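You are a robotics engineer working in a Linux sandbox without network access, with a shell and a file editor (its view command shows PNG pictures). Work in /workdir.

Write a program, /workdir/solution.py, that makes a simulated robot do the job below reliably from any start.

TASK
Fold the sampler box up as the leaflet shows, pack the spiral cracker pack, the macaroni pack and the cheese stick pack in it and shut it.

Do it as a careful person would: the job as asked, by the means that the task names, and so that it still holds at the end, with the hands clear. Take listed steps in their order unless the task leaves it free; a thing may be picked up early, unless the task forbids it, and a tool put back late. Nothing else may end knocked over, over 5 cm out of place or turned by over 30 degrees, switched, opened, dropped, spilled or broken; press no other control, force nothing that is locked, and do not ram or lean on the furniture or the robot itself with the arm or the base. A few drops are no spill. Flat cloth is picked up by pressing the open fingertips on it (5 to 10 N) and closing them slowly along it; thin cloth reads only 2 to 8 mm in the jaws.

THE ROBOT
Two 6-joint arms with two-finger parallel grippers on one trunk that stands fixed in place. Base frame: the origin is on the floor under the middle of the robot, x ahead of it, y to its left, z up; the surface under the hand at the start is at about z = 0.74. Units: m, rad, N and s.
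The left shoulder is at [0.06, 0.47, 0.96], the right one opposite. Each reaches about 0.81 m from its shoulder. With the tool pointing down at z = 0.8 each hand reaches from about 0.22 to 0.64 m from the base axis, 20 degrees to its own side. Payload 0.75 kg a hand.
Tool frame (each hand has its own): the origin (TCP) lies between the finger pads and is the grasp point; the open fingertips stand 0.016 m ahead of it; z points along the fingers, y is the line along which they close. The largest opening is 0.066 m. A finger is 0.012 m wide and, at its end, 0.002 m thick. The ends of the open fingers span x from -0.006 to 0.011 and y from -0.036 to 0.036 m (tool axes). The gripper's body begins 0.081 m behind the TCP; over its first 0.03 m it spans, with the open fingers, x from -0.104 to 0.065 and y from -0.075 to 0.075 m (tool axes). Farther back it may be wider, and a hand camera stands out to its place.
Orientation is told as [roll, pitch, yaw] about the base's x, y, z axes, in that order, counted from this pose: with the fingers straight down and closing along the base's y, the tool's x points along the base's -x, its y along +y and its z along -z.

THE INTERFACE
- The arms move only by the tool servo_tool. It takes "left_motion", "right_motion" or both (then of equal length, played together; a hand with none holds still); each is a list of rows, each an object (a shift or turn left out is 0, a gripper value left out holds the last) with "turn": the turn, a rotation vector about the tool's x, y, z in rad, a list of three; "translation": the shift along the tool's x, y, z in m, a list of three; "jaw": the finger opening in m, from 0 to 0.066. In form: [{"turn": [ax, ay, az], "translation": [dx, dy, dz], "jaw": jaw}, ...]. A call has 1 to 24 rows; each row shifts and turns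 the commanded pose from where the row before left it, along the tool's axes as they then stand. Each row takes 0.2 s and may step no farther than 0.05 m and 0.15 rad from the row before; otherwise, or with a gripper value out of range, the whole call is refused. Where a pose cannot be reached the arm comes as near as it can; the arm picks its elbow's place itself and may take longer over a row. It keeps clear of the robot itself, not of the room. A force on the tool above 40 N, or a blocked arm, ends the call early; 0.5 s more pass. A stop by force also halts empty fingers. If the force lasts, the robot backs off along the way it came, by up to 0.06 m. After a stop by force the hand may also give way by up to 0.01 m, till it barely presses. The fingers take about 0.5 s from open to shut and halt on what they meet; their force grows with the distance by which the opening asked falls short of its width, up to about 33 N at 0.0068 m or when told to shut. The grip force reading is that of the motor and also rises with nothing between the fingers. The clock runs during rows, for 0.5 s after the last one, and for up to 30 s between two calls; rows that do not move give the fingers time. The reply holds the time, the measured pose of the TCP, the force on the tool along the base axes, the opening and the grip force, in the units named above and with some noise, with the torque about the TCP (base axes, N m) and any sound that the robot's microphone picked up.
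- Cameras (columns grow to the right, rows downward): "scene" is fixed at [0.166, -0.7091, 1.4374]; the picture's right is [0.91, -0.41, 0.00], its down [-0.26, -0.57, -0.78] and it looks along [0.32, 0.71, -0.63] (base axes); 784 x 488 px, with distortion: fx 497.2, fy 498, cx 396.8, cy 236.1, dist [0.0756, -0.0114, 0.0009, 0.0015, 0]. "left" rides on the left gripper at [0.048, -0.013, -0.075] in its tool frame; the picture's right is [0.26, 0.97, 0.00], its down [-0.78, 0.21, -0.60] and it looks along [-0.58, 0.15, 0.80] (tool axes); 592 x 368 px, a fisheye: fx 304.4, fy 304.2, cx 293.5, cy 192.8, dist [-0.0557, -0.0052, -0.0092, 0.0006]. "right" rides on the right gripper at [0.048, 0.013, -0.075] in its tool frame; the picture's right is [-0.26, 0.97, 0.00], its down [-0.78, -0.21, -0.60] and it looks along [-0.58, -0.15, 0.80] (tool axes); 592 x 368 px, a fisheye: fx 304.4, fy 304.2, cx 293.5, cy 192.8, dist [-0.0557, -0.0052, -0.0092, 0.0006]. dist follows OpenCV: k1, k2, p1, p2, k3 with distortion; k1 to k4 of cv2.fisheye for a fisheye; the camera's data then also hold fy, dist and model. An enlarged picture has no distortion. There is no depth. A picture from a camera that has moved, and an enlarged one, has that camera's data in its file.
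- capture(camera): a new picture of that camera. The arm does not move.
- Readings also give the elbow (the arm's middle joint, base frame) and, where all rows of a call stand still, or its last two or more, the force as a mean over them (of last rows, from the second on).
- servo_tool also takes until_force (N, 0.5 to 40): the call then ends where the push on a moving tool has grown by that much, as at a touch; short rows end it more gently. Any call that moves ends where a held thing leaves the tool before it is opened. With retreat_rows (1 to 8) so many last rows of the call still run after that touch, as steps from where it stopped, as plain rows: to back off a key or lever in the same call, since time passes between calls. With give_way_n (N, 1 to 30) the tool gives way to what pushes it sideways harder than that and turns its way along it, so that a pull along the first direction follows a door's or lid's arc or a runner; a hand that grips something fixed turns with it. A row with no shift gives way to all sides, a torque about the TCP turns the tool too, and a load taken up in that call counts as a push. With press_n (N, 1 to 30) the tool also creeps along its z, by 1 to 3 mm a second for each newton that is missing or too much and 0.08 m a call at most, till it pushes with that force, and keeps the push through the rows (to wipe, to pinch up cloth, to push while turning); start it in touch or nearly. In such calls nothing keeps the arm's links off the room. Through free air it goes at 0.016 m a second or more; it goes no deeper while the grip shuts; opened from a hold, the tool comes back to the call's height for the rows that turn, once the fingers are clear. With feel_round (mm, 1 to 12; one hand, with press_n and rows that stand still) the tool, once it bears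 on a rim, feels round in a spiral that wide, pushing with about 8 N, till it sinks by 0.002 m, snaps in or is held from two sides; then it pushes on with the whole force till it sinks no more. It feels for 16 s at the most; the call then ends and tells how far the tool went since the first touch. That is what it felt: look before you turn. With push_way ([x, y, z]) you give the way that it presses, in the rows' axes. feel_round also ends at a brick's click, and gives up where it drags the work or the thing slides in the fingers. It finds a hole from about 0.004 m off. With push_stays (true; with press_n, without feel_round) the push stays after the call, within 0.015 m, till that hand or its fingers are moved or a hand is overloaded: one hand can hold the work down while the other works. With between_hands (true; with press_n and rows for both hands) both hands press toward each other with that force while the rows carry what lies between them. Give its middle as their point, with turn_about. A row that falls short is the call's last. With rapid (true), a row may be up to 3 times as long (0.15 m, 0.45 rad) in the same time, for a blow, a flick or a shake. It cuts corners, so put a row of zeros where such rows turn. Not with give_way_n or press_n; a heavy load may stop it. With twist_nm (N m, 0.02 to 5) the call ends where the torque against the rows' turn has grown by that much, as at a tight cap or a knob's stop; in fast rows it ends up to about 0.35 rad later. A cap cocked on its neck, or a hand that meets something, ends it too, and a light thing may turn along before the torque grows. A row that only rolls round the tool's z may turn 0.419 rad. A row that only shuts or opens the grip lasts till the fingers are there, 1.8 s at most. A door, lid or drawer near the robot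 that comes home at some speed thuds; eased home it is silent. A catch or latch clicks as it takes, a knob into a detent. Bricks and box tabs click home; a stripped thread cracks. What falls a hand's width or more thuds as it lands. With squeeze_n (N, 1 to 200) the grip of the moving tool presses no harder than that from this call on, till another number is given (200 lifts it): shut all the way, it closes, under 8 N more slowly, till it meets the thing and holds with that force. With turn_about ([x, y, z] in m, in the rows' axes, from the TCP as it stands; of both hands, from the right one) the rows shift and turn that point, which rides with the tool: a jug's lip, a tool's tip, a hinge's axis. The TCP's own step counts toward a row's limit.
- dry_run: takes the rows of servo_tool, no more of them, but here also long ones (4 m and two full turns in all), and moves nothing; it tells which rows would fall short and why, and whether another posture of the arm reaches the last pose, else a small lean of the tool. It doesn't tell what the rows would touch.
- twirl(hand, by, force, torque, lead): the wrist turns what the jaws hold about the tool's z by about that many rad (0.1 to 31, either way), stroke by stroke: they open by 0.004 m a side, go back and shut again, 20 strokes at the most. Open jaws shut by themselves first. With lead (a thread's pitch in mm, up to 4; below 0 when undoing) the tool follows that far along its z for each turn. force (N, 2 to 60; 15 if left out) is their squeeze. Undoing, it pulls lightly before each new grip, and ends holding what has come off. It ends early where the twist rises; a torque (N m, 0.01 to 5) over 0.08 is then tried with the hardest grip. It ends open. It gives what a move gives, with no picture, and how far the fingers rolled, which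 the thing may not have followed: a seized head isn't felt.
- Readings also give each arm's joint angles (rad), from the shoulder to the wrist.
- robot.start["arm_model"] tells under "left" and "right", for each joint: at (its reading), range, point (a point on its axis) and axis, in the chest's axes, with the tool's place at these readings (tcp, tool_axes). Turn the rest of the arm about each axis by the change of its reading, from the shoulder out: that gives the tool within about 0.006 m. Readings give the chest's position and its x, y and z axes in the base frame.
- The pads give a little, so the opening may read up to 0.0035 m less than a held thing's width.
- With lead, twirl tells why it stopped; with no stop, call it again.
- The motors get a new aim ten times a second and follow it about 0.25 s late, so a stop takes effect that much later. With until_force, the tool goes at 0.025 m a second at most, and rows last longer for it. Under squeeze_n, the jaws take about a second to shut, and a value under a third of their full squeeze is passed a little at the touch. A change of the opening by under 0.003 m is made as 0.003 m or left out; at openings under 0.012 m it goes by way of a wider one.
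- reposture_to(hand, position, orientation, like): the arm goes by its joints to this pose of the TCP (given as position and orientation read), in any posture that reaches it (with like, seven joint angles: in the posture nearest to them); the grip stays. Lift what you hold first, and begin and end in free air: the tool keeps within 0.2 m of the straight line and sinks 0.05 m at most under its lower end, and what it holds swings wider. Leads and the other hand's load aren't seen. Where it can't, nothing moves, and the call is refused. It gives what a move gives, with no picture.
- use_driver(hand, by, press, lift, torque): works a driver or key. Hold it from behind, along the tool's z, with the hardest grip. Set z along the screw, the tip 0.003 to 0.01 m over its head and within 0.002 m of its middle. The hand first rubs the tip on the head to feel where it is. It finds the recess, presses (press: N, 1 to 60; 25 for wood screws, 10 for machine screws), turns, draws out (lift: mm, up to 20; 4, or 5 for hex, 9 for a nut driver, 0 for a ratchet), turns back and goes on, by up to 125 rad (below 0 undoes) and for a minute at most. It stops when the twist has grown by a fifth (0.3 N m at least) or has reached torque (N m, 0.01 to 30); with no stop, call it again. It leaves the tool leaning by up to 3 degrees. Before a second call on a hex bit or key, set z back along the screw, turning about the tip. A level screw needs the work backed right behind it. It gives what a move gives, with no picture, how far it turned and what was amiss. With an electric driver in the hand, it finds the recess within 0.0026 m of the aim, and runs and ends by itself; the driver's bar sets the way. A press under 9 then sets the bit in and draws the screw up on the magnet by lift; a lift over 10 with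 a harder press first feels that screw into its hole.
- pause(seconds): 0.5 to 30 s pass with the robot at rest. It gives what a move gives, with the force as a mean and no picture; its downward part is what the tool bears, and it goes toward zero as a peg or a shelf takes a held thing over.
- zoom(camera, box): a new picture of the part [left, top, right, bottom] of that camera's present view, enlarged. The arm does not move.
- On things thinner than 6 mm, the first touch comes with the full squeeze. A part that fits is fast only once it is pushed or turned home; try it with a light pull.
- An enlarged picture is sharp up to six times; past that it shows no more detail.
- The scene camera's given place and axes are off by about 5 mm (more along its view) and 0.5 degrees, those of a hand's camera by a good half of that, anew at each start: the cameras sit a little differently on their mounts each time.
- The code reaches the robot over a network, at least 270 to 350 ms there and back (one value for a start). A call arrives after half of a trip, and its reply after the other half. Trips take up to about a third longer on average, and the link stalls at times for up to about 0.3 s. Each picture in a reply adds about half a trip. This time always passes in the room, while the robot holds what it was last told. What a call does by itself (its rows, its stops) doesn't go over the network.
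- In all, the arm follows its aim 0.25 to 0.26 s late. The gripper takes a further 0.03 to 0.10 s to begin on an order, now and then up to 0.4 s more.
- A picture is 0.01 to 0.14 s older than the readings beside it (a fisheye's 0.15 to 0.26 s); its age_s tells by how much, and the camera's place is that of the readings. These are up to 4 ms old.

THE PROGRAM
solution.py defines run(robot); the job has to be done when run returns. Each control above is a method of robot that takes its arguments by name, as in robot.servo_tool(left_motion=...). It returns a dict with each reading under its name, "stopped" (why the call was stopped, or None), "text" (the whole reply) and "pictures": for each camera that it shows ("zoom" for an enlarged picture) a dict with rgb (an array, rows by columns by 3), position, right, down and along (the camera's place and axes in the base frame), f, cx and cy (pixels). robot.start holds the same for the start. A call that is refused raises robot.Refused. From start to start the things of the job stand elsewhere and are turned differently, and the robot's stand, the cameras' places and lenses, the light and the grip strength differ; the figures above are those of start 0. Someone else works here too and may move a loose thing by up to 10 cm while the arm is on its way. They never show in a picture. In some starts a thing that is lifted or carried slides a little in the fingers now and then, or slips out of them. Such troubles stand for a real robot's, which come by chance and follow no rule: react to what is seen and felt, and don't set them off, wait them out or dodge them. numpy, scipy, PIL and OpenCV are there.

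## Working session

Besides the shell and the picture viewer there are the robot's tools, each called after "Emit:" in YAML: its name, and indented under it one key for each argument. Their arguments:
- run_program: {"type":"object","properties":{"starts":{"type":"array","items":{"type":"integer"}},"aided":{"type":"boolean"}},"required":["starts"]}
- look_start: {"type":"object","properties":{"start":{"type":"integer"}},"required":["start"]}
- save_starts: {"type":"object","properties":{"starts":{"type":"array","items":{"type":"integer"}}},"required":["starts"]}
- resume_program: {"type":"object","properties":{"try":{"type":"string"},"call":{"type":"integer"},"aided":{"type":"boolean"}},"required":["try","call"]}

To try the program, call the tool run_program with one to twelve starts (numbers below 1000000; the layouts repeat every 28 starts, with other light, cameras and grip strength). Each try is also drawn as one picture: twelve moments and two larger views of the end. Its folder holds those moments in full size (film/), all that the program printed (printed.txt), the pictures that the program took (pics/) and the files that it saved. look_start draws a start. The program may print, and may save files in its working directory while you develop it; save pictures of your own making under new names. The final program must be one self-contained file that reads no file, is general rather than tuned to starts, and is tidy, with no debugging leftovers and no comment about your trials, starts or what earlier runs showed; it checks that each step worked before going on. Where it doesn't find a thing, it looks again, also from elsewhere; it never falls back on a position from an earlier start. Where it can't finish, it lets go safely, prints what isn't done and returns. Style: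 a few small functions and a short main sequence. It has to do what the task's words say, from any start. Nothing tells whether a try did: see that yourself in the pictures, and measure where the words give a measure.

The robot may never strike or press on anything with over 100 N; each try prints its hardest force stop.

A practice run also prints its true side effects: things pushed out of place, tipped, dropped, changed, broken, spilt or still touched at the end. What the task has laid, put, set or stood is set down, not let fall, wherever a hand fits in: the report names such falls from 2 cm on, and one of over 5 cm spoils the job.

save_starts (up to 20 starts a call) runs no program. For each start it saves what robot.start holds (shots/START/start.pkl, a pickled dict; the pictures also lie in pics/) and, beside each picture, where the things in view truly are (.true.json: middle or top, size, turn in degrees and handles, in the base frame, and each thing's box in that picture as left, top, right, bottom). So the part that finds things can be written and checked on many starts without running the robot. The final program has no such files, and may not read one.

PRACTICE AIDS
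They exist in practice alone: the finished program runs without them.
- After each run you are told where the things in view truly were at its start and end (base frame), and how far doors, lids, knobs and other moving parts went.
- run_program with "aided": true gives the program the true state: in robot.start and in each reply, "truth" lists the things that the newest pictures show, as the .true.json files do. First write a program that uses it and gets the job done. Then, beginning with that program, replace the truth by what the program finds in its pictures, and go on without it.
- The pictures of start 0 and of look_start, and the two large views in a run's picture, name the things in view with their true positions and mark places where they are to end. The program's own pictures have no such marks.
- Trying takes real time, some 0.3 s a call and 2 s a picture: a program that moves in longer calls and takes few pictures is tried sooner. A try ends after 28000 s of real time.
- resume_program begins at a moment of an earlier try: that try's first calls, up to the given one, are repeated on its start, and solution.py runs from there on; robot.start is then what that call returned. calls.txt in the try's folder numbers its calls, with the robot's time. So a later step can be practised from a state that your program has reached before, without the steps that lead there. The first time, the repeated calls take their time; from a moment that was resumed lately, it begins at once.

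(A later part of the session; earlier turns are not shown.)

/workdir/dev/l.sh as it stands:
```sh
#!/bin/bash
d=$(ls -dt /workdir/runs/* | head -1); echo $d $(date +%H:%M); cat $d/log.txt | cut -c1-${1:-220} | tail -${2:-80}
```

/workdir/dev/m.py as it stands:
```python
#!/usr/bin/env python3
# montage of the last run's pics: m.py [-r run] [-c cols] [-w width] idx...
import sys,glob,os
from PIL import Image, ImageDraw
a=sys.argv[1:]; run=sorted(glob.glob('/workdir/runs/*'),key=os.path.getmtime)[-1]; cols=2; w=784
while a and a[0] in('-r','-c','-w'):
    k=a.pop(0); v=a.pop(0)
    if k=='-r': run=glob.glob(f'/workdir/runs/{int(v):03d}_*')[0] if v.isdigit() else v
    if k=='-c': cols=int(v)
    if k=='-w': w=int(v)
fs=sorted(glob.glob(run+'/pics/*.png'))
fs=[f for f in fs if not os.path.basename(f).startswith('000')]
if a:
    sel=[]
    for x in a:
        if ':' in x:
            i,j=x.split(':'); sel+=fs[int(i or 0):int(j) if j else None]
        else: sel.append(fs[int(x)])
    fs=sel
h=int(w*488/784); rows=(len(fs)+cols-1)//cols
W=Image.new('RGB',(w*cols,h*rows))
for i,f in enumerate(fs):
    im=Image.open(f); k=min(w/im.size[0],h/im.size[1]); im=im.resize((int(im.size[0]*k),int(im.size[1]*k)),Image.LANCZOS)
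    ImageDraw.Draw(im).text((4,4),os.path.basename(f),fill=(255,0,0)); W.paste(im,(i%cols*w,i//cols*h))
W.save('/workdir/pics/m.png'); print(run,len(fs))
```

```bash
cd /workdir && dev/l.sh 250 50 | sed -E 's/[FN]\.(back|front)ear=(8[5-9]|9[0-3]) //g'; python3 dev/m.py -w 500 -2:
```

```text
/workdir/runs/034_start13 18:13
166 hold t=390 | r [  1.9 -51.4   2.4] c[-16  -9 -26] F[ 2  1 25] | F.side=77 N.backear=56 N.side=78 ([0.403, 0.05, 0.741], -178.0) 
172 down w=0.0658 g=0.1 [  1.2 129.9   2.7] [  1.  195.7   0.1] [ 1  1 29] F.side=77 N.backear=56 N.side=78 ([0.403, 0.05], -178.0) 
173 shut w=0.0572 g=9.6 [  1.3 129.6   2.5] [  1.  186.7   0.2] [-4  5 26] F.side=77 N.backear=56 N.side=78 walltop=1 ([0.403, 0.05], -178.0) 
174 roll w=0.0559 g=9.8 [  1.2 129.8   3.3] [  0.9 180.8  26.1] [-5  4 26] inner=16 F.side=77 N.backear=56 N.side=78 walltop=15 ([0.403, 0.05], -178.0) 
175 open w=0.0647 g=0.1 [  3.8 127.8  23.5] [  3.4 187.1  49.5] [ 1 -2 -4] F.side=77 N.backear=56 N.side=78 ([0.403, 0.05], -178.0) 
180 down w=0.0647 g=0.1 [  0.5 129.8   2.6] [  0.4 194.5  -0. ] [-1  1 26] F.side=77 N.backear=56 N.side=77 walltop=1 ([0.403, 0.05], -178.0) 
181 shut w=0.0569 g=9.5 [  0.9 130.1   2.7] [  0.5 187.    0.5] [-5  5 28] F.side=77 N.backear=56 N.side=77 walltop=1 ([0.403, 0.05], -178.0) 
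182 roll w=0.0543 g=7.1 [ -0.2 130.9   3.1] [ -0.5 177.7  30.6] [-6  5 27] inner=22 F.side=77 N.backear=56 N.side=77 walltop=16 ([0.403, 0.05], -178.0) 
183 open w=0.0637 g=0.0 [  3.6 132.9  20.4] [  2.9 187.7  52.8] [ 5 -4 -4] inner=5 F.side=77 N.backear=56 N.side=77 walltop=1 ([0.403, 0.05], -178.0) 
187 beside w=0.0637 g=0.0 [  0.2 130.8   9.1] [ -0.1 194.5   9.2] [ 1 -1 -1] inner=5 F.side=77 N.backear=56 N.side=77 walltop=1 ([0.403, 0.05], -178.0) 
188 up w=0.0637 g=0.1 [ 1.1 71.2 38.3] [  1.1 134.9  38.2] [-4  4  1] inner=6 F.side=77 N.backear=56 N.side=77 walltop=2 ([0.403, 0.05], -178.0) 
189 grip w=0.0 g=21.6 [  0.9 140.2  38.8] [  0.9 140.2  38.8] [ 4 -4 -3] inner=6 F.side=77 N.backear=56 N.side=77 walltop=2 ([0.403, 0.05], -178.0) 
190 front w=0.0 g=21.0 [ 4.  66.  89.2] [ 4.  66.  89.2] [-5  8  0] inner=6 F.side=77 N.backear=56 N.side=77 walltop=2 ([0.403, 0.05], -178.0) 
192 off w=0.02 g=0.1 [  1.5 107.4 115.9] [  1.3 127.4 114.7] [-1  0 -3] inner=6 F.side=77 N.backear=56 N.side=77 walltop=2 ([0.403, 0.05], -178.0) 
SAVED fup at call 192
193 outside w=0.0559 g=0.0 [ -0.6 133.9  77.1] [ -0.8 184.5  53.4] [ 1 -2  2] inner=6 F.side=77 N.backear=56 N.side=77 walltop=2 ([0.403, 0.05], -178.0) 
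194 lean w=0.0559 g=0.0 [ 1.9 57.  71.9] [  1.6 107.9  48.8] [-4  4  1] inner=6 F.side=77 N.backear=56 N.side=77 walltop=2 ([0.403, 0.05], -178.0) 
195 over w=0.04 g=0.0 [ 1.1 49.2 41.5] [ 1.  86.4 26.7] [-3  3  1] inner=6 F.side=77 N.backear=56 N.side=77 walltop=2 ([0.403, 0.05], -178.0) 
197 down w=0.02 g=0.1 [ 2.7 64.5 18.4] [ 2.5 84.5 16.7] [-4  4  1] inner=6 F.side=77 N.backear=56 N.side=77 walltop=2 ([0.403, 0.05], -178.0) 
198 squeeze w=0.0 g=25.0 [ 3.6 79.5 15.9] [ 3.6 79.5 15.9] [-4  5  1] inner=6 F.side=77 N.backear=56 N.side=77 walltop=2 ([0.403, 0.05], -178.0) 
200 off w=0.0299 g=0.1 [ 3.9 65.4 92.1] [ 3.7 95.3 92.4] [ 0  0 -4] inner=6 F.side=77 N.backear=56 N.side=77 walltop=2 ([0.403, 0.05], -178.0) 
SAVED front at call 200
/workdir/runs/034_start13 2
```

View /workdir/pics/m.png

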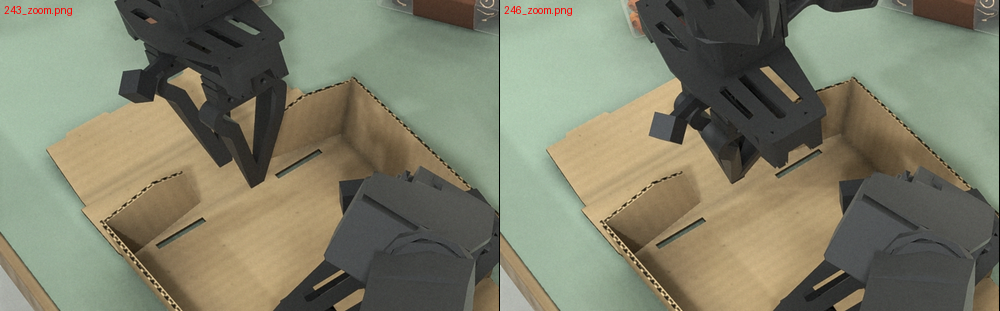

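```bash
cd /workdir; wc dev/*.py; cat dev/core.py
```

```text
  198   621 12210 dev/L.py
   19    54  1129 dev/col.py
  455  1736 30224 dev/core.py
   25    71  1569 dev/e1.py
    4    12   238 dev/e2.py
   10    28   573 dev/e3.py
   29   142  2128 dev/fake.py
   92   345  5231 dev/lib0.py
  106   276  6979 dev/lib1.py
   25    93  1115 dev/m.py
   29   117  1773 dev/rect.py
   16    60   893 dev/t1.py
   19    94  1715 dev/t10.py
   18    47  1108 dev/t2.py
   41   197  2875 dev/t3.py
   18    60   904 dev/t4.py
   39   169  3008 dev/t5.py
   14    63   847 dev/t6.py
   15    45  1079 dev/t7.py
    6    16   239 dev/t8.py
    8    64   619 dev/t9.py
 1186  4310 76456 total
import numpy as np, pickle, cv2
from scipy.spatial.transform import Rotation as Rot
np.set_printoptions(precision=4, suppress=True, linewidth=200)
DOWN=np.diag([-1.,1,-1]); TABLE=0.74; TIP=0.016; HANDS=('left','right')
def log(*a):
    with open('log.txt','a') as f: print(*a,file=f)
STIFF=np.array([90,165,185,60,135,28.]); STICK=np.array([4.2,10.8,8.7,4,3,5])/1000
A=lambda *a: np.array(a,float)
def rv2R(v): return cv2.Rodrigues(np.asarray(v,float))[0]
def R2rv(R): return Rot.from_matrix(R).as_rotvec()
def rpy2R(o): return Rot.from_euler('xyz',o).as_matrix()@DOWN
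def unit(v): v=np.asarray(v,float); return v/np.linalg.norm(v)
def yawR(a): return rv2R([0,0,a])
def frame(z,y):
    z=unit(z); y=np.asarray(y,float); y=unit(y-z*(y@z)); return np.column_stack([np.cross(y,z),y,z])
def T_(p,R=np.eye(3)):
    T=np.eye(4); T[:3,:3]=R; T[:3,3]=p; return T
def about(p,v): R=rv2R(v); return T_(p-R@p,R)
def app(T,P): return np.asarray(P)@T[:3,:3].T+T[:3,3]
inv=np.linalg.inv
def gap(T,U): return np.r_[T[:3,3]-U[:3,3],R2rv(T[:3,:3]@U[:3,:3].T)]
def nudge(T,x): return T_(T[:3,3]+x[:3],rv2R(x[3:])@T[:3,:3])
def flatT(b): return T_([b[0],b[1],TABLE],yawR(b[2]))
# ---------------- cameras
def camT(c): return T_(c['position'],np.column_stack([c['right'],c['down'],c['along']]))
def project(c,T,P):
    X=(np.asarray(P)-T[:3,3])@T[:3,:3]; m=c.get('model'); k=c.get('dist')
    if m=='fisheye':
        r=np.hypot(X[:,0],X[:,1])+1e-12; t=np.minimum(np.arctan2(r,X[:,2]),1.4); t2=t*t
        d=t*(1+t2*(k[0]+t2*(k[1]+t2*(k[2]+t2*k[3]))))/r; x,y=X[:,0]*d,X[:,1]*d
    else:
        z=np.maximum(X[:,2],0.5*np.hypot(X[:,0],X[:,1])); x,y=X[:,0]/z,X[:,1]/z
        if m:
            r2=x*x+y*y; d=1+r2*(k[0]+r2*(k[1]+r2*k[4]))
            x,y=x*d+2*k[2]*x*y+k[3]*(r2+2*x*x),y*d+k[2]*(r2+2*y*y)+2*k[3]*x*y
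    return np.column_stack([c['f']*x+c['cx'],c.get('fy',c['f'])*y+c['cy']])
# ---------------- arm
class Arm:
    SIGMA=np.r_[[0.06]*6,[0.004]*3,0.01,0.01,0.003,[0.002]*3,[0.005]*3]
    def __init__(s,name,start):
        m=start['arm_model'][name]; chest=np.array(start['chest position']); k=[0,1,3,4,5,6]; s.name=name
        s.q0=np.array(m['at'])[k]; s.lim=np.array(m['range'])[k]; s.pt=np.array(m['point'])[k]+chest
        s.ax=np.array([unit(m['axis'][i]) for i in k]); U,_,V=np.linalg.svd(np.array(m['tool_axes']).T); s.T=T_(m['tcp']+chest,U@V)
        s.x=np.zeros(18); s.read(start); s.sync()
    def sync(s): s.cmd=s.told; s.qc=s.qd=s.q; s.F=np.zeros(3); s.bias=np.zeros(6); s.way=np.zeros(6)
    def read(s,r):
        s.q=np.array(r[s.name+'_joint angles'])[[0,1,3,4,5,6]]; s.told=T_(r[s.name+'_position'],rpy2R(r[s.name+'_orientation']))
        s.force=np.array(r.get(s.name+'_mean force',r[s.name+'_ft_force'])); s.width=r[s.name+'_gripper_width']; s.torque=np.array(r[s.name+'_wrist_torque'])
    def fk(s,q,x=None):
        R=np.eye(3); t=np.zeros(3); ax=[]; pt=[]
        if x is not None: q=q+x[:6]; R=rv2R(x[9:12]); t=s.pt[1]-R@s.pt[1]+x[6:9]
        for a,p,d in zip(s.ax,s.pt,q-s.q0):
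            ax.append(R@a); pt.append(R@p+t); E=rv2R(a*d); t=t+R@(p-E@p); R=R@E
        return T_(t,R)@s.T,np.array(ax),np.array(pt)
    def ik(s,T,q,x=None,n=40):
        q=np.array(q,float)
        for i in range(n):
            U,ax,pt=s.fk(q,x); e=np.r_[T[:3,3]-U[:3,3],0.2*cv2.Rodrigues(T[:3,:3]@U[:3,:3].T)[0].ravel()]
            if np.linalg.norm(e)<5e-5: break
            J=np.c_[np.cross(ax,U[:3,3]-pt),0.2*ax].T; d=J.T@np.linalg.solve(J@J.T+2e-5*np.eye(6),e)
            q=np.clip(q+d*min(1,0.4/np.abs(d).max()),s.lim[:,0]+0.04,s.lim[:,1]-0.04)
        return q,np.linalg.norm(e)
    def true(s): return s.fk(s.q,s.x)[0]
    def goal(s): return s.fk(s.qd,s.x)[0]@T_([0,0,TIP])
    def tip(s): return s.true()@T_([0,0,TIP])
    def camera(s,q,mount,x): return s.fk(q,x)[0]@nudge(mount,x[12:])
# ---------------- blank model (mm)
def mirror(P): return [(-u,v) for u,v in P[::-1]]
def sym(P): return P+mirror(P)
SIDE=[(86.5,-78.4),(138,-78.4),(138,78.4),(86.5,78.4)]
EARF=[(89.5,78.4),(136.1,78.4),(136.1,117.3),(126,138),(89.5,138)]
EARB=[(89.5,-137),(126,-137),(136.1,-117),(136.1,-78.4),(89.5,-78.4)]
WING=[(82.6,-279.3),(125.3,-262.8),(125.3,-186.3),(119,-173.3),(112,-161.2),(103,-149.8),(91,-140.6),(82.6,-139.5)]
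PANELS={ # parent, hinge point, axis, outline (counter-clockwise)
 'base':(None,(0,0),(1,0),sym([(86.5,-81.5),(86.5,81.5)])),
 'far':('base',(86.5,0),(0,-1),SIDE),'near':('base',(-86.5,0),(0,1),mirror(SIDE)),
 'far_front':('far',(0,78.4),(1,0),EARF),'near_front':('near',(0,78.4),(1,0),mirror(EARF)),
 'far_back':('far',(0,-78.4),(-1,0),EARB),'near_back':('near',(0,-78.4),(-1,0),mirror(EARB)),
 'front':('base',(0,81.5),(1,0),sym([(86.5,81.5),(86.5,132.5)])),
 'top':('front',(0,132.5),(1,0),sym([(83.3,132.5),(83.3,139.5)])),
 'inner':('top',(0,139.5),(1,0),sym([(83.3,139.5),(80.4,188.4),(64,188.4),(63,191.4),(31,191.4),(30,188.4)])),
 'back':('base',(0,-81.5),(-1,0),sym([(86.5,-132.5),(86.5,-81.5)])),
 'lid':('back',(0,-132.5),(-1,0),sym([(82.6,-286),(82.6,-132.5)])),
 'far_wing':('lid',(82,0),(0,-1),WING),'near_wing':('lid',(-82,0),(0,1),mirror(WING)),
 'flap':('lid',(0,-285.6),(-1,0),sym([(65.5,-328.5),(77.4,-286)]))}
def flat_mask(res,pad=0.05):
    o=A(-0.14-pad,-0.33-pad); im=np.zeros((int((0.28+2*pad)/res),int((0.525+2*pad)/res)),np.uint8)
    for _,_,_,P in PANELS.values(): cv2.fillPoly(im,[np.round((np.array(P)/1000-o)[:,::-1]/res*16).astype(np.int32)],1,shift=4)
    return im,o
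def flat_outline(step=0.005):
    im,o=flat_mask(0.0005); pts=[]
    for _,_,_,P in PANELS.values():
        P=np.array(P)/1000
        for a,b in zip(P,np.roll(P,-1,0)):
            L=np.linalg.norm(b-a); t=(b-a)/L; n=A(t[1],-t[0])
            if L<0.008: continue
            for d in np.arange(0.004,L-0.003,step):
                p=a+t*d; ij=np.round((p+n*np.array([[0.002],[0.005],[0.008]])-o)/0.0005).astype(int)
                if not im[ij[:,0],ij[:,1]].any(): pts.append([*p,0.003,*n,0])
    pts=np.array(pts); return pts[:,:3],pts[:,3:]
OUTLINE=flat_outline()
CARD=A(0.27,-0.17)
def chroma(rgb):
    im=rgb.astype(np.float32)+1; return np.log(im[...,[0,2]]/im[...,1:2])
def table_colour(rgb):
    im=cv2.blur(rgb,(5,5)); c=chroma(im)[(im[...,1]>70)&(im.max(2)<245)]
    H,ex,ey=np.histogram2d(c[:,0],c[:,1],bins=100,range=[[-0.4,0.6],[-0.8,0.2]]); H=cv2.GaussianBlur(H,(0,0),1.5)
    S=H[:-27,17:]*np.sqrt(H[27:,:-17]); i=np.unravel_index(S.argmax(),S.shape); m=A(ex[i[0]],ey[i[1]+17])+0.005
    return np.median(c[np.linalg.norm(c-m,axis=1)<0.04],0)
def sample(im,px):
    return cv2.remap(im,px[...,0].astype(np.float32),px[...,1].astype(np.float32),cv2.INTER_LINEAR,borderValue=0)
class View:
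    def __init__(s,c,arm=None):
        s.c=c; s.rgb=c['rgb']; s.arm=arm; s.tab=table_colour(s.rgb); g=s.rgb[...,1].astype(np.float32)
        s.G=cv2.GaussianBlur(g,(0,0),0.7); s.F=cv2.GaussianBlur(((chroma(s.rgb)-s.tab)@(CARD/(CARD@CARD))).astype(np.float32)*g,(0,0),0.7)
        if arm: s.q=arm.q; s.mount=inv(arm.told)@camT(c)
def coarse_blank(views,poses,z=0.743):
    res=0.004; xs,ys=np.arange(-0.1,0.95,res),np.arange(-0.8,0.8,res); X,Y=np.meshgrid(xs,ys,indexing='ij')
    P=np.c_[X.ravel(),Y.ravel(),np.full(X.size,z)]; M=0
    for v,T in zip(views,poses):
        im=cv2.blur(v.rgb,(3,3)); d=chroma(im)-v.tab; lit=im[...,1]>55
        lab=(lit&(np.linalg.norm(d-CARD,axis=2)<0.09)).astype(np.float32)-(lit&(np.linalg.norm(d,axis=2)<0.09))
        d=P-T[:3,3]; M=M+sample(lab,project(v.c,T,P).reshape(*X.shape,2))*(d@T[:3,2]>0.3*np.linalg.norm(d,axis=1)).reshape(X.shape)
    T,o=flat_mask(res); T=T.astype(np.float32)*2-1; n=2*int(0.4/res)+1; best=(-1e9,)
    g=(np.stack(np.meshgrid(np.arange(n),np.arange(n),indexing='ij'),-1)-n//2)*res
    for a in np.radians(np.arange(-54,40,3)):
        K=sample(T,((g@yawR(a)[:2,:2]-o)/res)[...,::-1]); S=cv2.filter2D(M.astype(np.float32),-1,K,borderType=cv2.BORDER_CONSTANT)
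        i=np.unravel_index(S.argmax(),S.shape)
        if S[i]>best[0]: best=(S[i],xs[i[0]],ys[i[1]],a)
    return np.array(best[1:])
def find_edges(v,T,P,N,reach):
    c=v.c; u=project(c,T,P); n=project(c,T,P+N*1e-3)-u; t=project(c,T,P+np.cross([0,0,1],N)*1e-3)-u
    t/=np.linalg.norm(t,axis=1)[:,None]+1e-9; m=t[:,::-1]*[1,-1]; n=m*np.sign((m*n).sum(1))[:,None]
    k=np.arange(-reach-8,reach+8.1,0.5); px=u[:,None]+n[:,None]*k[None,:,None]
    f=sum(sample(v.F,px+t[:,None]*j) for j in(-1,0,1))/3; g=sample(v.G,px); s=f/np.maximum(g,30)
    w=16; idx=np.arange(w,len(k)-w); d=f[:,idx-2]-f[:,idx+2]
    ok=(np.abs(s[:,idx-6]-1)<0.35)&(np.abs(s[:,idx-12]-1)<0.35)&(s[:,idx+12]<0.45)&(np.maximum(g[:,idx+12],g[:,idx+16])>0.62*g[:,idx-8])&(g[:,idx-8]>50)
    sc=d*ok*(1-0.3*np.abs(k[idx])/reach); j=sc.argmax(1); r=np.arange(len(P)); j1=np.clip(j,1,len(idx)-2)
    a,b,e=d[r,j1-1],d[r,j1],d[r,j1+1]; off=k[idx][j1]+0.5*np.clip((a-e)/(2*(a-2*b+e)-1e-6),-1,1)
    front=(P-T[:3,3])@T[:3,2]>0.25*np.linalg.norm(P-T[:3,3],axis=1)
    return u+n*off[:,None],n,(sc[r,j]>0.2*g[r,idx[j]-8])&(sc[r,j]>0)&front
def fit_camera(v,T,reaches,sig=(0.02,0.1)):
    """camera pose in the flat blank's frame and its information matrix"""
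    P,N=OUTLINE; x=np.zeros(6); W0=np.diag(1/np.repeat(sig,3)**2)
    for reach in reaches:
        q,n,ok=find_edges(v,nudge(T,x),P,N,reach); q,n,Q=q[ok],n[ok],P[ok]
        if ok.sum()<25: return None
        res=lambda x:((project(v.c,nudge(T,x),Q)-q)*n).sum(1)
        for it in range(5):
            r=res(x); J=np.column_stack([(res(x+e*1e-5)-r)/1e-5 for e in np.eye(6)]); sc=max(0.4,reach/5*0.7**it)
            w=1/(1+(r/sc)**2)**2/sc**2; H=J.T@(J*w[:,None]); x=x-np.linalg.solve(H+W0,J.T@(w*r)+W0@x)
< truncated lines 203-295 >
...,w,qb):
        b=s[HANDS[a.name=='left']]; T,P,F=s.cloud(a,q,w); U,Q,G=s.cloud(b,qb,b.width)
        return min(hand_distance(T,w,Q),hand_distance(U,b.width,P),hand_distance(T,w,G)-0.035,hand_distance(U,b.width,F)-0.035,np.linalg.norm(F[:,None]-G,axis=2).min()-0.07)
    def clearance(s,a,q,floor=TABLE,w=0.066):
        _,P,F=s.cloud(a,q,w); leaf=lambda P:(s.edge+0.325+0.3*np.minimum(P[:,2]-TABLE,0.35)-P[:,0]).min()
        return min(P[:,2].min()-floor,leaf(P),leaf(F)-0.04,np.maximum(P[:,0]-0.185,P[:,2]-0.84).min(),s.apart(a,q,w,s[HANDS[a.name=='left']].q)-0.008)
    def posture(s,a,T):
        """motor angles for a tip pose, with the wrist unflipped"""
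        best=None
        for roll in(0,-2,2):
            q,e=a.ik(T@T_([0,0,-TIP]),np.r_[0.7,0.6,1.4,0,0.9,roll],a.x)
            if best is None or e+(q[4]<0)*0.01<best[1]-1e-4: best=q,e+(q[4]<0)*0.01
            if best[1]<1e-3: break
        return best
    def joint_rows(s,a,q0,q1):
        n=1
        while True:
            Q=[q0+(q1-q0)*i/n for i in range(n+1)]; T=[a.fk(q)[0] for q in Q]; d=np.array([gap(U,V) for U,V in zip(T,T[1:])])
            k=max(np.linalg.norm(d[:,:3],axis=1).max()/0.032,np.linalg.norm(d[:,3:],axis=1).max()/0.115,np.abs(q1-q0).max()/n/0.2)
            if k<=1: return Q[1:]
            n=max(n+1,int(n*k))
    def route(s,a,T,floor):
        q1,e=s.posture(a,T); q0=a.qd
        if e>1e-3: log('UNREACHABLE transit',a.name,T[:3,3],e,q1)
        need=min(0.012,s.clearance(a,q0,floor)-0.002,s.clearance(a,q1,floor)-0.002); best=None
        lift=lambda q,k:q+k*A(0,-0.35,0.2,0,0.15,0)
        for via in([],[lift((q0+q1)/2,0.6)],[lift(q0,0.6),lift(q1,0.6)],[lift(q0,1.3),lift(q1,1.3)]):
            Q=[q0,*via,q1]; rows=sum((s.joint_rows(a,u,v) for u,v in zip(Q,Q[1:])),[]); c=min(s.clearance(a,q,floor) for q in rows)
            if best is None or c>best[0]: best=c,rows
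            if c>=need: break
        if best[0]<need: log('TIGHT route',a.name,best[0],need)
        return best[1]
    def travel(s,floor=0.80,jaw=None,**T):
        rows={}
        for h in T: a=s[h]; Q=s.route(a,T[h],floor); a.qd=Q[-1]; a.F=np.zeros(3); rows[h]=[(q+a.bias,jaw) for q in Q]
        s.play({h:r+r[-1:] for h,r in rows.items()})
    def go(s,step=0.028,rstep=0.1,kw={},**ways): s.play({h:s.plan(s[h],w if isinstance(w,list) else [w],step,rstep) for h,w in ways.items()},**kw)
    def settle(s,*hands,tol=0.0012,n=3):
        T={h:s[h].goal() for h in hands}
        for i in range(n):
            rows={}
            for h in T:
                a=s[h]; e=gap(T[h],a.tip())
                if np.linalg.norm(e[:3])>tol or np.linalg.norm(e[3:])>0.015: 
                    d=0.8*np.clip(a.qd-a.q,-0.04,0.04); a.bias=a.bias+d; rows[h]=[(a.qc+d,None)]
            if not rows: break
            s.play(rows)
    # ---- dev
    def truth(s): return {t['name'].replace('sampler box ',''):t for t in s.r.get('truth') or []}
    def angles(s): return ' '.join(f"{k.replace('right ','N.').replace('left ','F.').replace(' wall','').replace(' ','')}={t['now']:.0f}" for k,t in sorted(s.truth().items()) if abs(t.get('now',0))>=1)
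    def show(s,tag,*hs):
        line=f"{s.n} {tag} t={s.r['time_s']:.0f}"
        for h in hs:
            a=s[h]; B=inv(s.box); p=(B@a.tip())[:3,3]; c=(B@a.fk(a.qc,a.x)[0]@T_([0,0,TIP]))[:3,3]
            line+=f" | {h[0]} {np.round(p*1e3,1)} c{np.round((c-p)*1e3).astype(int)} F{np.round(B[:3,:3]@a.force).astype(int)}"
        b=s.truth().get('sampler box'); log(line,'|',s.angles(),(b['centre'],b['yaw']) if b else '',s.r.get('sound',''))
    def zoom_at(s,P,size):
        cam=s.scene; T=camT(cam); u=project(cam,T,np.array([P]))[0]; h=size/((P-T[:3,3])@T[:3,2])*cam['f']/2; s.n+=1
        return s.robot.zoom(camera='scene',box=[int(x) for x in(max(0,u[0]-h*1.6),max(0,u[1]-h),min(784,u[0]+h*1.6),min(488,u[1]+h))])
    def save(s,name):
        rb=s.robot; s.robot=None; pickle.dump(todict(s),open(f'{name}.pkl','wb')); s.robot=rb; log('SAVED',name,'at call',s.n)
def todict(s):
    return dict({k:v for k,v in s.__dict__.items() if k not in('arms','views')},arms={h:a.__dict__ for h,a in s.arms.items()},views=[dict(v.__dict__,arm=v.arm.name if v.arm else None) for v in s.views])
def load(robot,path):
    d=pickle.load(open(path,'rb')); s=Rig.__new__(Rig); s.__dict__.update(d); s.robot=robot; s.arms={}; s.views=[]
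    for h,a in d['arms'].items(): s.arms[h]=Arm.__new__(Arm); s.arms[h].__dict__.update(a)
    for a in s.arms.values():
        if not hasattr(a,'qd'): a.qd=a.qc; a.F=np.zeros(3); a.bias=np.zeros(6)
        if not hasattr(a,'way'): a.way=np.zeros(6); a.bias=np.zeros(6)
    for w in d['views']: v=View.__new__(View); v.__dict__.update(w,arm=s.arms.get(w['arm'])); s.views.append(v)
    return s
def aim(h,eye,target,roll):
    """tip pose whose camera, at eye, looks at target; roll 0 has the camera on the robot's side"""
    sg=1 if h=='left' else -1; M=frame(A(-0.58,0.15*sg,0.8),A(0.26*sg,0.97,0)); z=unit(target-eye)
    R=frame(z,yawR(roll)@A(0,1,0))@M.T; return T_(eye+R@A(-0.048,0.013*sg,0.075+TIP),R)
def reachable(a,T,q=None):
    q,e=a.ik(T@T_([0,0,-TIP]),a.qc if q is None else q,a.x); return e<1e-3 and q[2]>0.3 and abs(q[4])>0.3 and abs(q[5])<2.8 and abs(q[3])<1.6
PARK={'left':T_([0.3,0.42,1.0],DOWN),'right':T_([0.3,-0.42,1.0],DOWN)}
def calibrate(rig):
    rig.go(**PARK); v=rig.look('scene'); rig.places.append(coarse_blank([v],[rig.cam(v)])); rig.add(v,(10,6,4,3)); rig.solve(); rng=np.random.default_rng(0)
    rig.edge=table_edge([v],[rig.cam(v)])
    for h,sg in(('left',1),('right',-1)):
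        a=rig[h]; done=[]
        for k in range(8):
            cand=[]
            while len(cand)<25:
                tgt=app(rig.box,A(rng.uniform(-0.03,0.03),rng.uniform(-0.05,0.08) if sg>0 else rng.uniform(-0.2,0.0),0))
                eye=tgt+A(rng.uniform(-0.2,0.08),sg*rng.uniform(-0.05,0.25),rng.uniform(0.17,0.27)); T=aim(h,eye,tgt,rng.uniform(-1.7,1.7))
                if T[2,2]>-0.45: continue
                q,e=rig.posture(a,T)
                if e<1e-3 and q[2]>0.4 and q[4]>0.35 and abs(q[3])<1.3 and abs(q[5])<2.6 and rig.clearance(a,q,0.78)>0.035: cand.append((q,T))
            w=A(2,2,1.5,1.5,1.5,0.6)
            q,T=max(cand,key=lambda c:min(np.linalg.norm((c[0]-d)*w) for d in done) if done else c[1][2,3]); done.append(q)
            rig.travel(**{h:T}); f=rig.add(rig.look(h),(40,25,15,8,4,3) if k<3 else (15,8,4,3)); rig.solve()
        rig.travel(**{h:PARK[h]})
    rig.refit(); rig.edge=table_edge(rig.views,[rig.cam(v) for v in rig.views])
    log('cal',rig.edge,[(v.fit[2],round(v.chi,1)) if v.fit else None for v in rig.views],rig.places[-1],'\n',np.round(rig['left'].x*1e3),'\n',np.round(rig['right'].x*1e3))
def lean(u=0,v=0):
    """tool z for a hand that leans by these angles (deg) toward +u, +v"""
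    return unit([-np.tan(np.radians(u)),-np.tan(np.radians(v)),-1])
def at(rig,p,z,y): return rig.box@T_(np.array(p,float)/1000,frame(z,y))
U_,V_,Z_=np.eye(3)
def true_place(rig):
    t=rig.truth(); b=t['sampler box']; c=np.array(b['centre'][:2]); y=np.radians(b['yaw']+180); ys=[]
    for k in('lid','front wall','inner wall','back wall','lid flap','wall top'):
        if k in t: d=np.array(t[k]['centre'][:2])-c; d*=np.sign(d@A(-np.sin(y),np.cos(y))); ys.append((np.arctan2(-d[0],d[1]),d@d))
    if ys: y=np.average([a for a,_ in ys],weights=[w for _,w in ys])
    return A(*c,(y+np.pi)%(2*np.pi)-np.pi)
def follow_truth(rig):
    if not hasattr(rig,'gauge'): rig.gauge=rig.places[0]-true_place(rig); log('gauge',rig.gauge)
    rig.places.append(true_place(rig)+rig.gauge)
rad=np.radians
def pose(B,p,z,y,w=0):
    """tip pose (box frame B, mm) with the finger on the +y side at p"""
    R=frame(z,y); return B@T_(np.array(p,float)/1000-R[:,1]*w/2,R)
SG={'left':1,'right':-1}
def press(rig,force,jaw=0.0,**T):
    for h in T: rig.travel(floor=0.75,jaw=jaw,**{h:nudge(T[h],A(0,0,0.07,0,0,0))})
    rig.go(**{h:nudge(T[h],A(0,0,0.007,0,0,0)) for h in T}); rig.settle(*T,tol=0.002)
    for h in T: bear(rig,h,T[h],force)
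def lift_off(rig,*hs,up=0.07):
    T={h:rig[h].tip() for h in hs}; rig.go(**{h:[T[h],nudge(T[h],A(0,0,up,0,0,0))] for h in hs})
def drag(rig,goal,force=7):
    B=rig.box; G=flatT(goal); p={'left':(0,160,3.5),'right':(0,-200,3.5)}
    P=lambda h,B:T_(app(B,A(*p[h])/1000),frame(lean(0,15*SG[h]),-U_*SG[h]))
    press(rig,force,**{h:P(h,B) for h in HANDS}); rig.show('pressed',*HANDS)
    rig.go(step=0.01,**{h:[(P(h,G),None,force)]*2 for h in HANDS}); rig.show('dragged',*HANDS)
    for i in range(2):
        rig.go(**{h:[(P(h,G),None,np.r_[(P(h,G)-rig[h].tip())[:2,3]*700+rig[h].F[:2],-force])] for h in HANDS}); rig.show('again',*HANDS)
    lift_off(rig,*HANDS); rig.show('off',*HANDS)
def tips(rig,h):
    a=rig[h]; T=inv(rig.box)@a.tip(); return ' '.join(str(np.round(app(T,A(0,k*a.width/2,0))*1e3,1)) for k in(-1,1))
def tb(rig): b=rig.truth().get('sampler box'); return (b['centre'][:2],b['yaw']) if b else ''
def note(rig,h,s): a=rig[h]; log(rig.n,s,f'w={a.width} g={rig.r[h+"_grasp_force"]}',tips(rig,h),np.round(a.force).astype(int),rig.angles(),tb(rig),rig.r.get('sound',''))
class Crease:
    """poses of a hand whose outer finger works a panel: r outward from the hinge, z up (mm)"""
    def __init__(s,rig,h,hinge,n,y,L,lv=0.15):
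        s.rig,s.h,s.L,s.y=rig,h,L,y; s.H=A(*hinge,0); s.n=A(*n,0); t=np.cross(Z_,s.n); s.R=frame(-Z_-t*np.sign(t[1]+t[0]*1e-3)*SG[h]*lv,y)
    def outer(s,p,tilt,w):
        R=rv2R(np.cross(s.n,Z_)*rad(tilt)); return s.rig.box@T_((s.H+s.n*p[0]+Z_*p[1]-R@s.n*w/2)/1000,R@s.R)
    def inner(s,p,tilt,w): return s.outer(p+w*dirn(tilt),tilt,w)
    def edge(s,t,back=0): return A(0,1.5)+dirn(t)*(s.L-back)+dirn(t-90)*1.5
    def force(s,t,f): d=dirn(t)*f; return s.rig.box[:3,:3]@(s.n*d[0]+Z_*d[1])
def dirn(t): return A(np.cos(rad(t)),np.sin(rad(t)))
def bear(rig,h,T,force):
    """press down at T until the reading is near force; returns the feed-forward that does it"""
    F=force-9; rig.go(**{h:[T,(T,None,F)]})
    for k in range(3):
        miss=force-rig[h].force[2]
        if miss<2.5: break
        F+=min(miss,8); rig.go(**{h:(T,None,F)})
    return F
def pinch(c,top=25,tilt0=-2,ins=8):
    rig,h=c.rig,c.h; a=rig[h]; w0=c.L+ins-1; w1=min(66,w0+9); P=lambda t,w,z=0:c.inner(A(-ins,3.5+z),t,w)
    rig.go(**{h:[(P(tilt0,w1,20),w1/1000),P(tilt0,w1,7)]}); rig.settle(h); F=bear(rig,h,P(tilt0,w1),28); note(rig,h,'down')
    rig.go(**{h:[(P(tilt0,w),0.0,F) for w in(w0+5,w0+2,w0,w0,w0)]},kw=dict(squeeze_n=12)); note(rig,h,'shut')
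    rig.go(**{h:[(P(t,w0),0.0,F) for t in(0,3,6,10,15,20,top)]}); note(rig,h,'roll')
    return a.width*1000>w0-13
def let_go(c):
    rig,h=c.rig,c.h; a=rig[h]; T=a.tip(); w=min(0.066,a.width+0.009); U=nudge(T,np.r_[T[:3,1]*np.sign(T[:3,1]@rig.box[:3,:3]@c.n)*(w-a.width)/2,0,0,0]); up=lambda z:nudge(U,A(0,0,z,0,0,0))
    rig.go(**{h:[(T,0.0,a.F/2),(U,w,2),(up(0.002),w),(up(0.004),w),(up(0.012),w),(up(0.02),0.066)]}); note(rig,h,'open')
def stand_up(c,t0=18):
    """the outer finger takes the creased panel's edge along its arc till the panel stands"""
    rig,h=c.rig,c.h; w=66; e0=c.edge(t0)[1]-4
    W=lambda ts:[(c.outer(c.edge(t)-A(0,np.interp(t,[55,80],[e0,16])),0,w),w/1000,c.force(180,4 if t<65 else 2)) for t in ts]
    rig.go(**{h:[c.outer(A(c.L+7,40),10,w),c.outer(A(c.L+6,9),0,w)]}); rig.settle(h); note(rig,h,'beside')
    rig.go(**{h:[c.outer(A(c.L+2,4.5),0,w)]+W([t0,t0,*np.arange(t0+4,55,5),60,70,80,90])}); note(rig,h,'up')
def push_over(c,top,wait):
    rig,h=c.rig,c.h; w=66; P=lambda t:c.outer(c.edge(t,13),-4,w)
    rig.go(**{h:[(P(t),w/1000,c.force(t+90,4)) for t in np.linspace(105,top,5)]}); note(rig,h,'top')
    if wait: rig.take(rig.robot.pause(seconds=wait))
    rig.go(**{h:[P(t) for t in np.linspace(top,90,4)]+[c.outer(c.edge(75),0,w),c.outer(c.edge(75)+A(0,30),0,w)]}); note(rig,h,'back')
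def crease(c):
    rig,h=c.rig,c.h; rig.travel(floor=0.76,jaw=0.066,**{h:c.inner(A(-7,65),0,66)}); good=0
    for k in range(6):
        good+=pinch(c,top=(24,30)[good],tilt0=(-2.3,-2.3,-1.5,-3,-2,-1)[k]); let_go(c); follow_truth(rig)
        if good==2: break
def panel_T(name,ang):
    """flat coordinates (mm) of a panel -> box frame, for crease angles ang (deg)"""
    parent,p,ax,_=PANELS[name]
    return np.eye(4) if parent is None else panel_T(parent,ang)@about(A(*p,1.5),A(*ax,0)*rad(ang.get(name,0)))
def ear(rig,h,su,sv,top=152,wait=6):
    a=rig[h]; name=('far' if su>0 else 'near'); n=name+('_front' if sv>0 else '_back'); turn=su*sv
    def P(t,side=86,z=0):
        p=app(panel_T(n,{name:side,n:t}),A(su*114,sv*120,1.5)); y=yawR(rad(t)*turn)@U_*turn
        return pose(rig.box,p+Z_*z,lean(-6*(su>0),7*SG[h]),y)
    rig.travel(floor=0.80,jaw=0.03,**{h:P(0,81,50)}); rig.go(**{h:P(0,81)}); note(rig,h,'astride')
    rig.go(**{h:[(P(0,84),0.0)]*2+[P(0)]*2},kw=dict(squeeze_n=20)); note(rig,h,'grip')
    rig.go(rstep=0.11,**{h:[P(t) for t in np.linspace(0,top,25)]}); note(rig,h,'turned')
    if wait: rig.take(rig.robot.pause(seconds=wait))
    rig.go(rstep=0.11,**{h:[P(t) for t in np.linspace(top,92,11)]+[(P(92),0.02)]*3+[P(92,86,50)]}); note(rig,h,'off')
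def front_point(a,rel,back,z=0): return app(panel_T('inner',dict(front=a,top=rel/2,inner=rel/2)),A(0,188.4-back,z))
def front_up(rig,h='left'):
    c=Crease(rig,h,(0,137),(0,1),V_,51.4,lv=0); crease(c); stand_up(c)
    p=front_point(0,90,16); rig.go(**{h:[(pose(rig.box,p,-Z_,V_,w/1000),w/1000) for w in(55,44,33,22,11,3,0,0,0)]},kw=dict(squeeze_n=20)); note(rig,h,'grip')
    P=lambda a,rel:pose(rig.box,front_point(a,rel,16,1.5),lean(0,90-a-rel),V_)
    rig.go(**{h:[P(a,90-a*0.75) for a in np.linspace(0,92,13)]}); note(rig,h,'front')
    rig.take(rig.robot.pause(seconds=6))
    rig.go(**{h:[P(a,21+(92-a)*0.3) for a in np.linspace(92,54,5)]+[(P(54,32),0.02)]*3+[nudge(P(54,32),A(0,0,0.035,0,0,0))]}); note(rig,h,'off')
def roll_over(rig,h='left'):
    def P(a,rel,ln,trail,back=18,out=0):
        p=front_point(a,rel,back,-out); w=(trail-p[1])/np.cos(rad(ln)) if trail else 56
        return pose(rig.box,p,lean(0,ln),V_,-w/1000),w/1000
    T,w=P(52,32,25,0,out=14); rig.go(**{h:[(nudge(T,A(0,0,0.05,0,0,0)),w),(T,w)]}); rig.settle(h); note(rig,h,'outside')
    rig.go(step=0.012,**{h:[P(52,32,25,0),P(70,48,25,0),P(85,70,25,0)]}); note(rig,h,'lean')
    rig.go(step=0.008,**{h:[P(90,90,25,98),P(90,105,25,90),P(90,120,22,85)]}); note(rig,h,'over'); rig.zoom_at(app(rig.box,A(0,0.06,0.04)),0.2)
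    rig.go(step=0.005,**{h:[P(90,135,18,83,16),P(90,150,12,83,14),P(90,165,5,83,12)]},kw=dict(squeeze_n=200)); note(rig,h,'down')
    T=P(90,180,0,83,12)[0]; rig.go(**{h:[(T,0.0)]*4}); note(rig,h,'squeeze'); rig.zoom_at(app(rig.box,A(0,0.06,0.04)),0.2)
    rig.go(**{h:[(T,0.03)]*3+[nudge(T,A(0,0,0.08,0,0,0))]}); note(rig,h,'off')
def hold(rig,h,p,ln,force=24):
    press(rig,force,0.044,**{h:pose(rig.box,(*p,3.5),lean(0,ln*SG[h]),-U_*SG[h])}); rig.show('hold',h)
def away(rig,h): lift_off(rig,h,up=0.09); rig.travel(**{h:PARK[h]})
```

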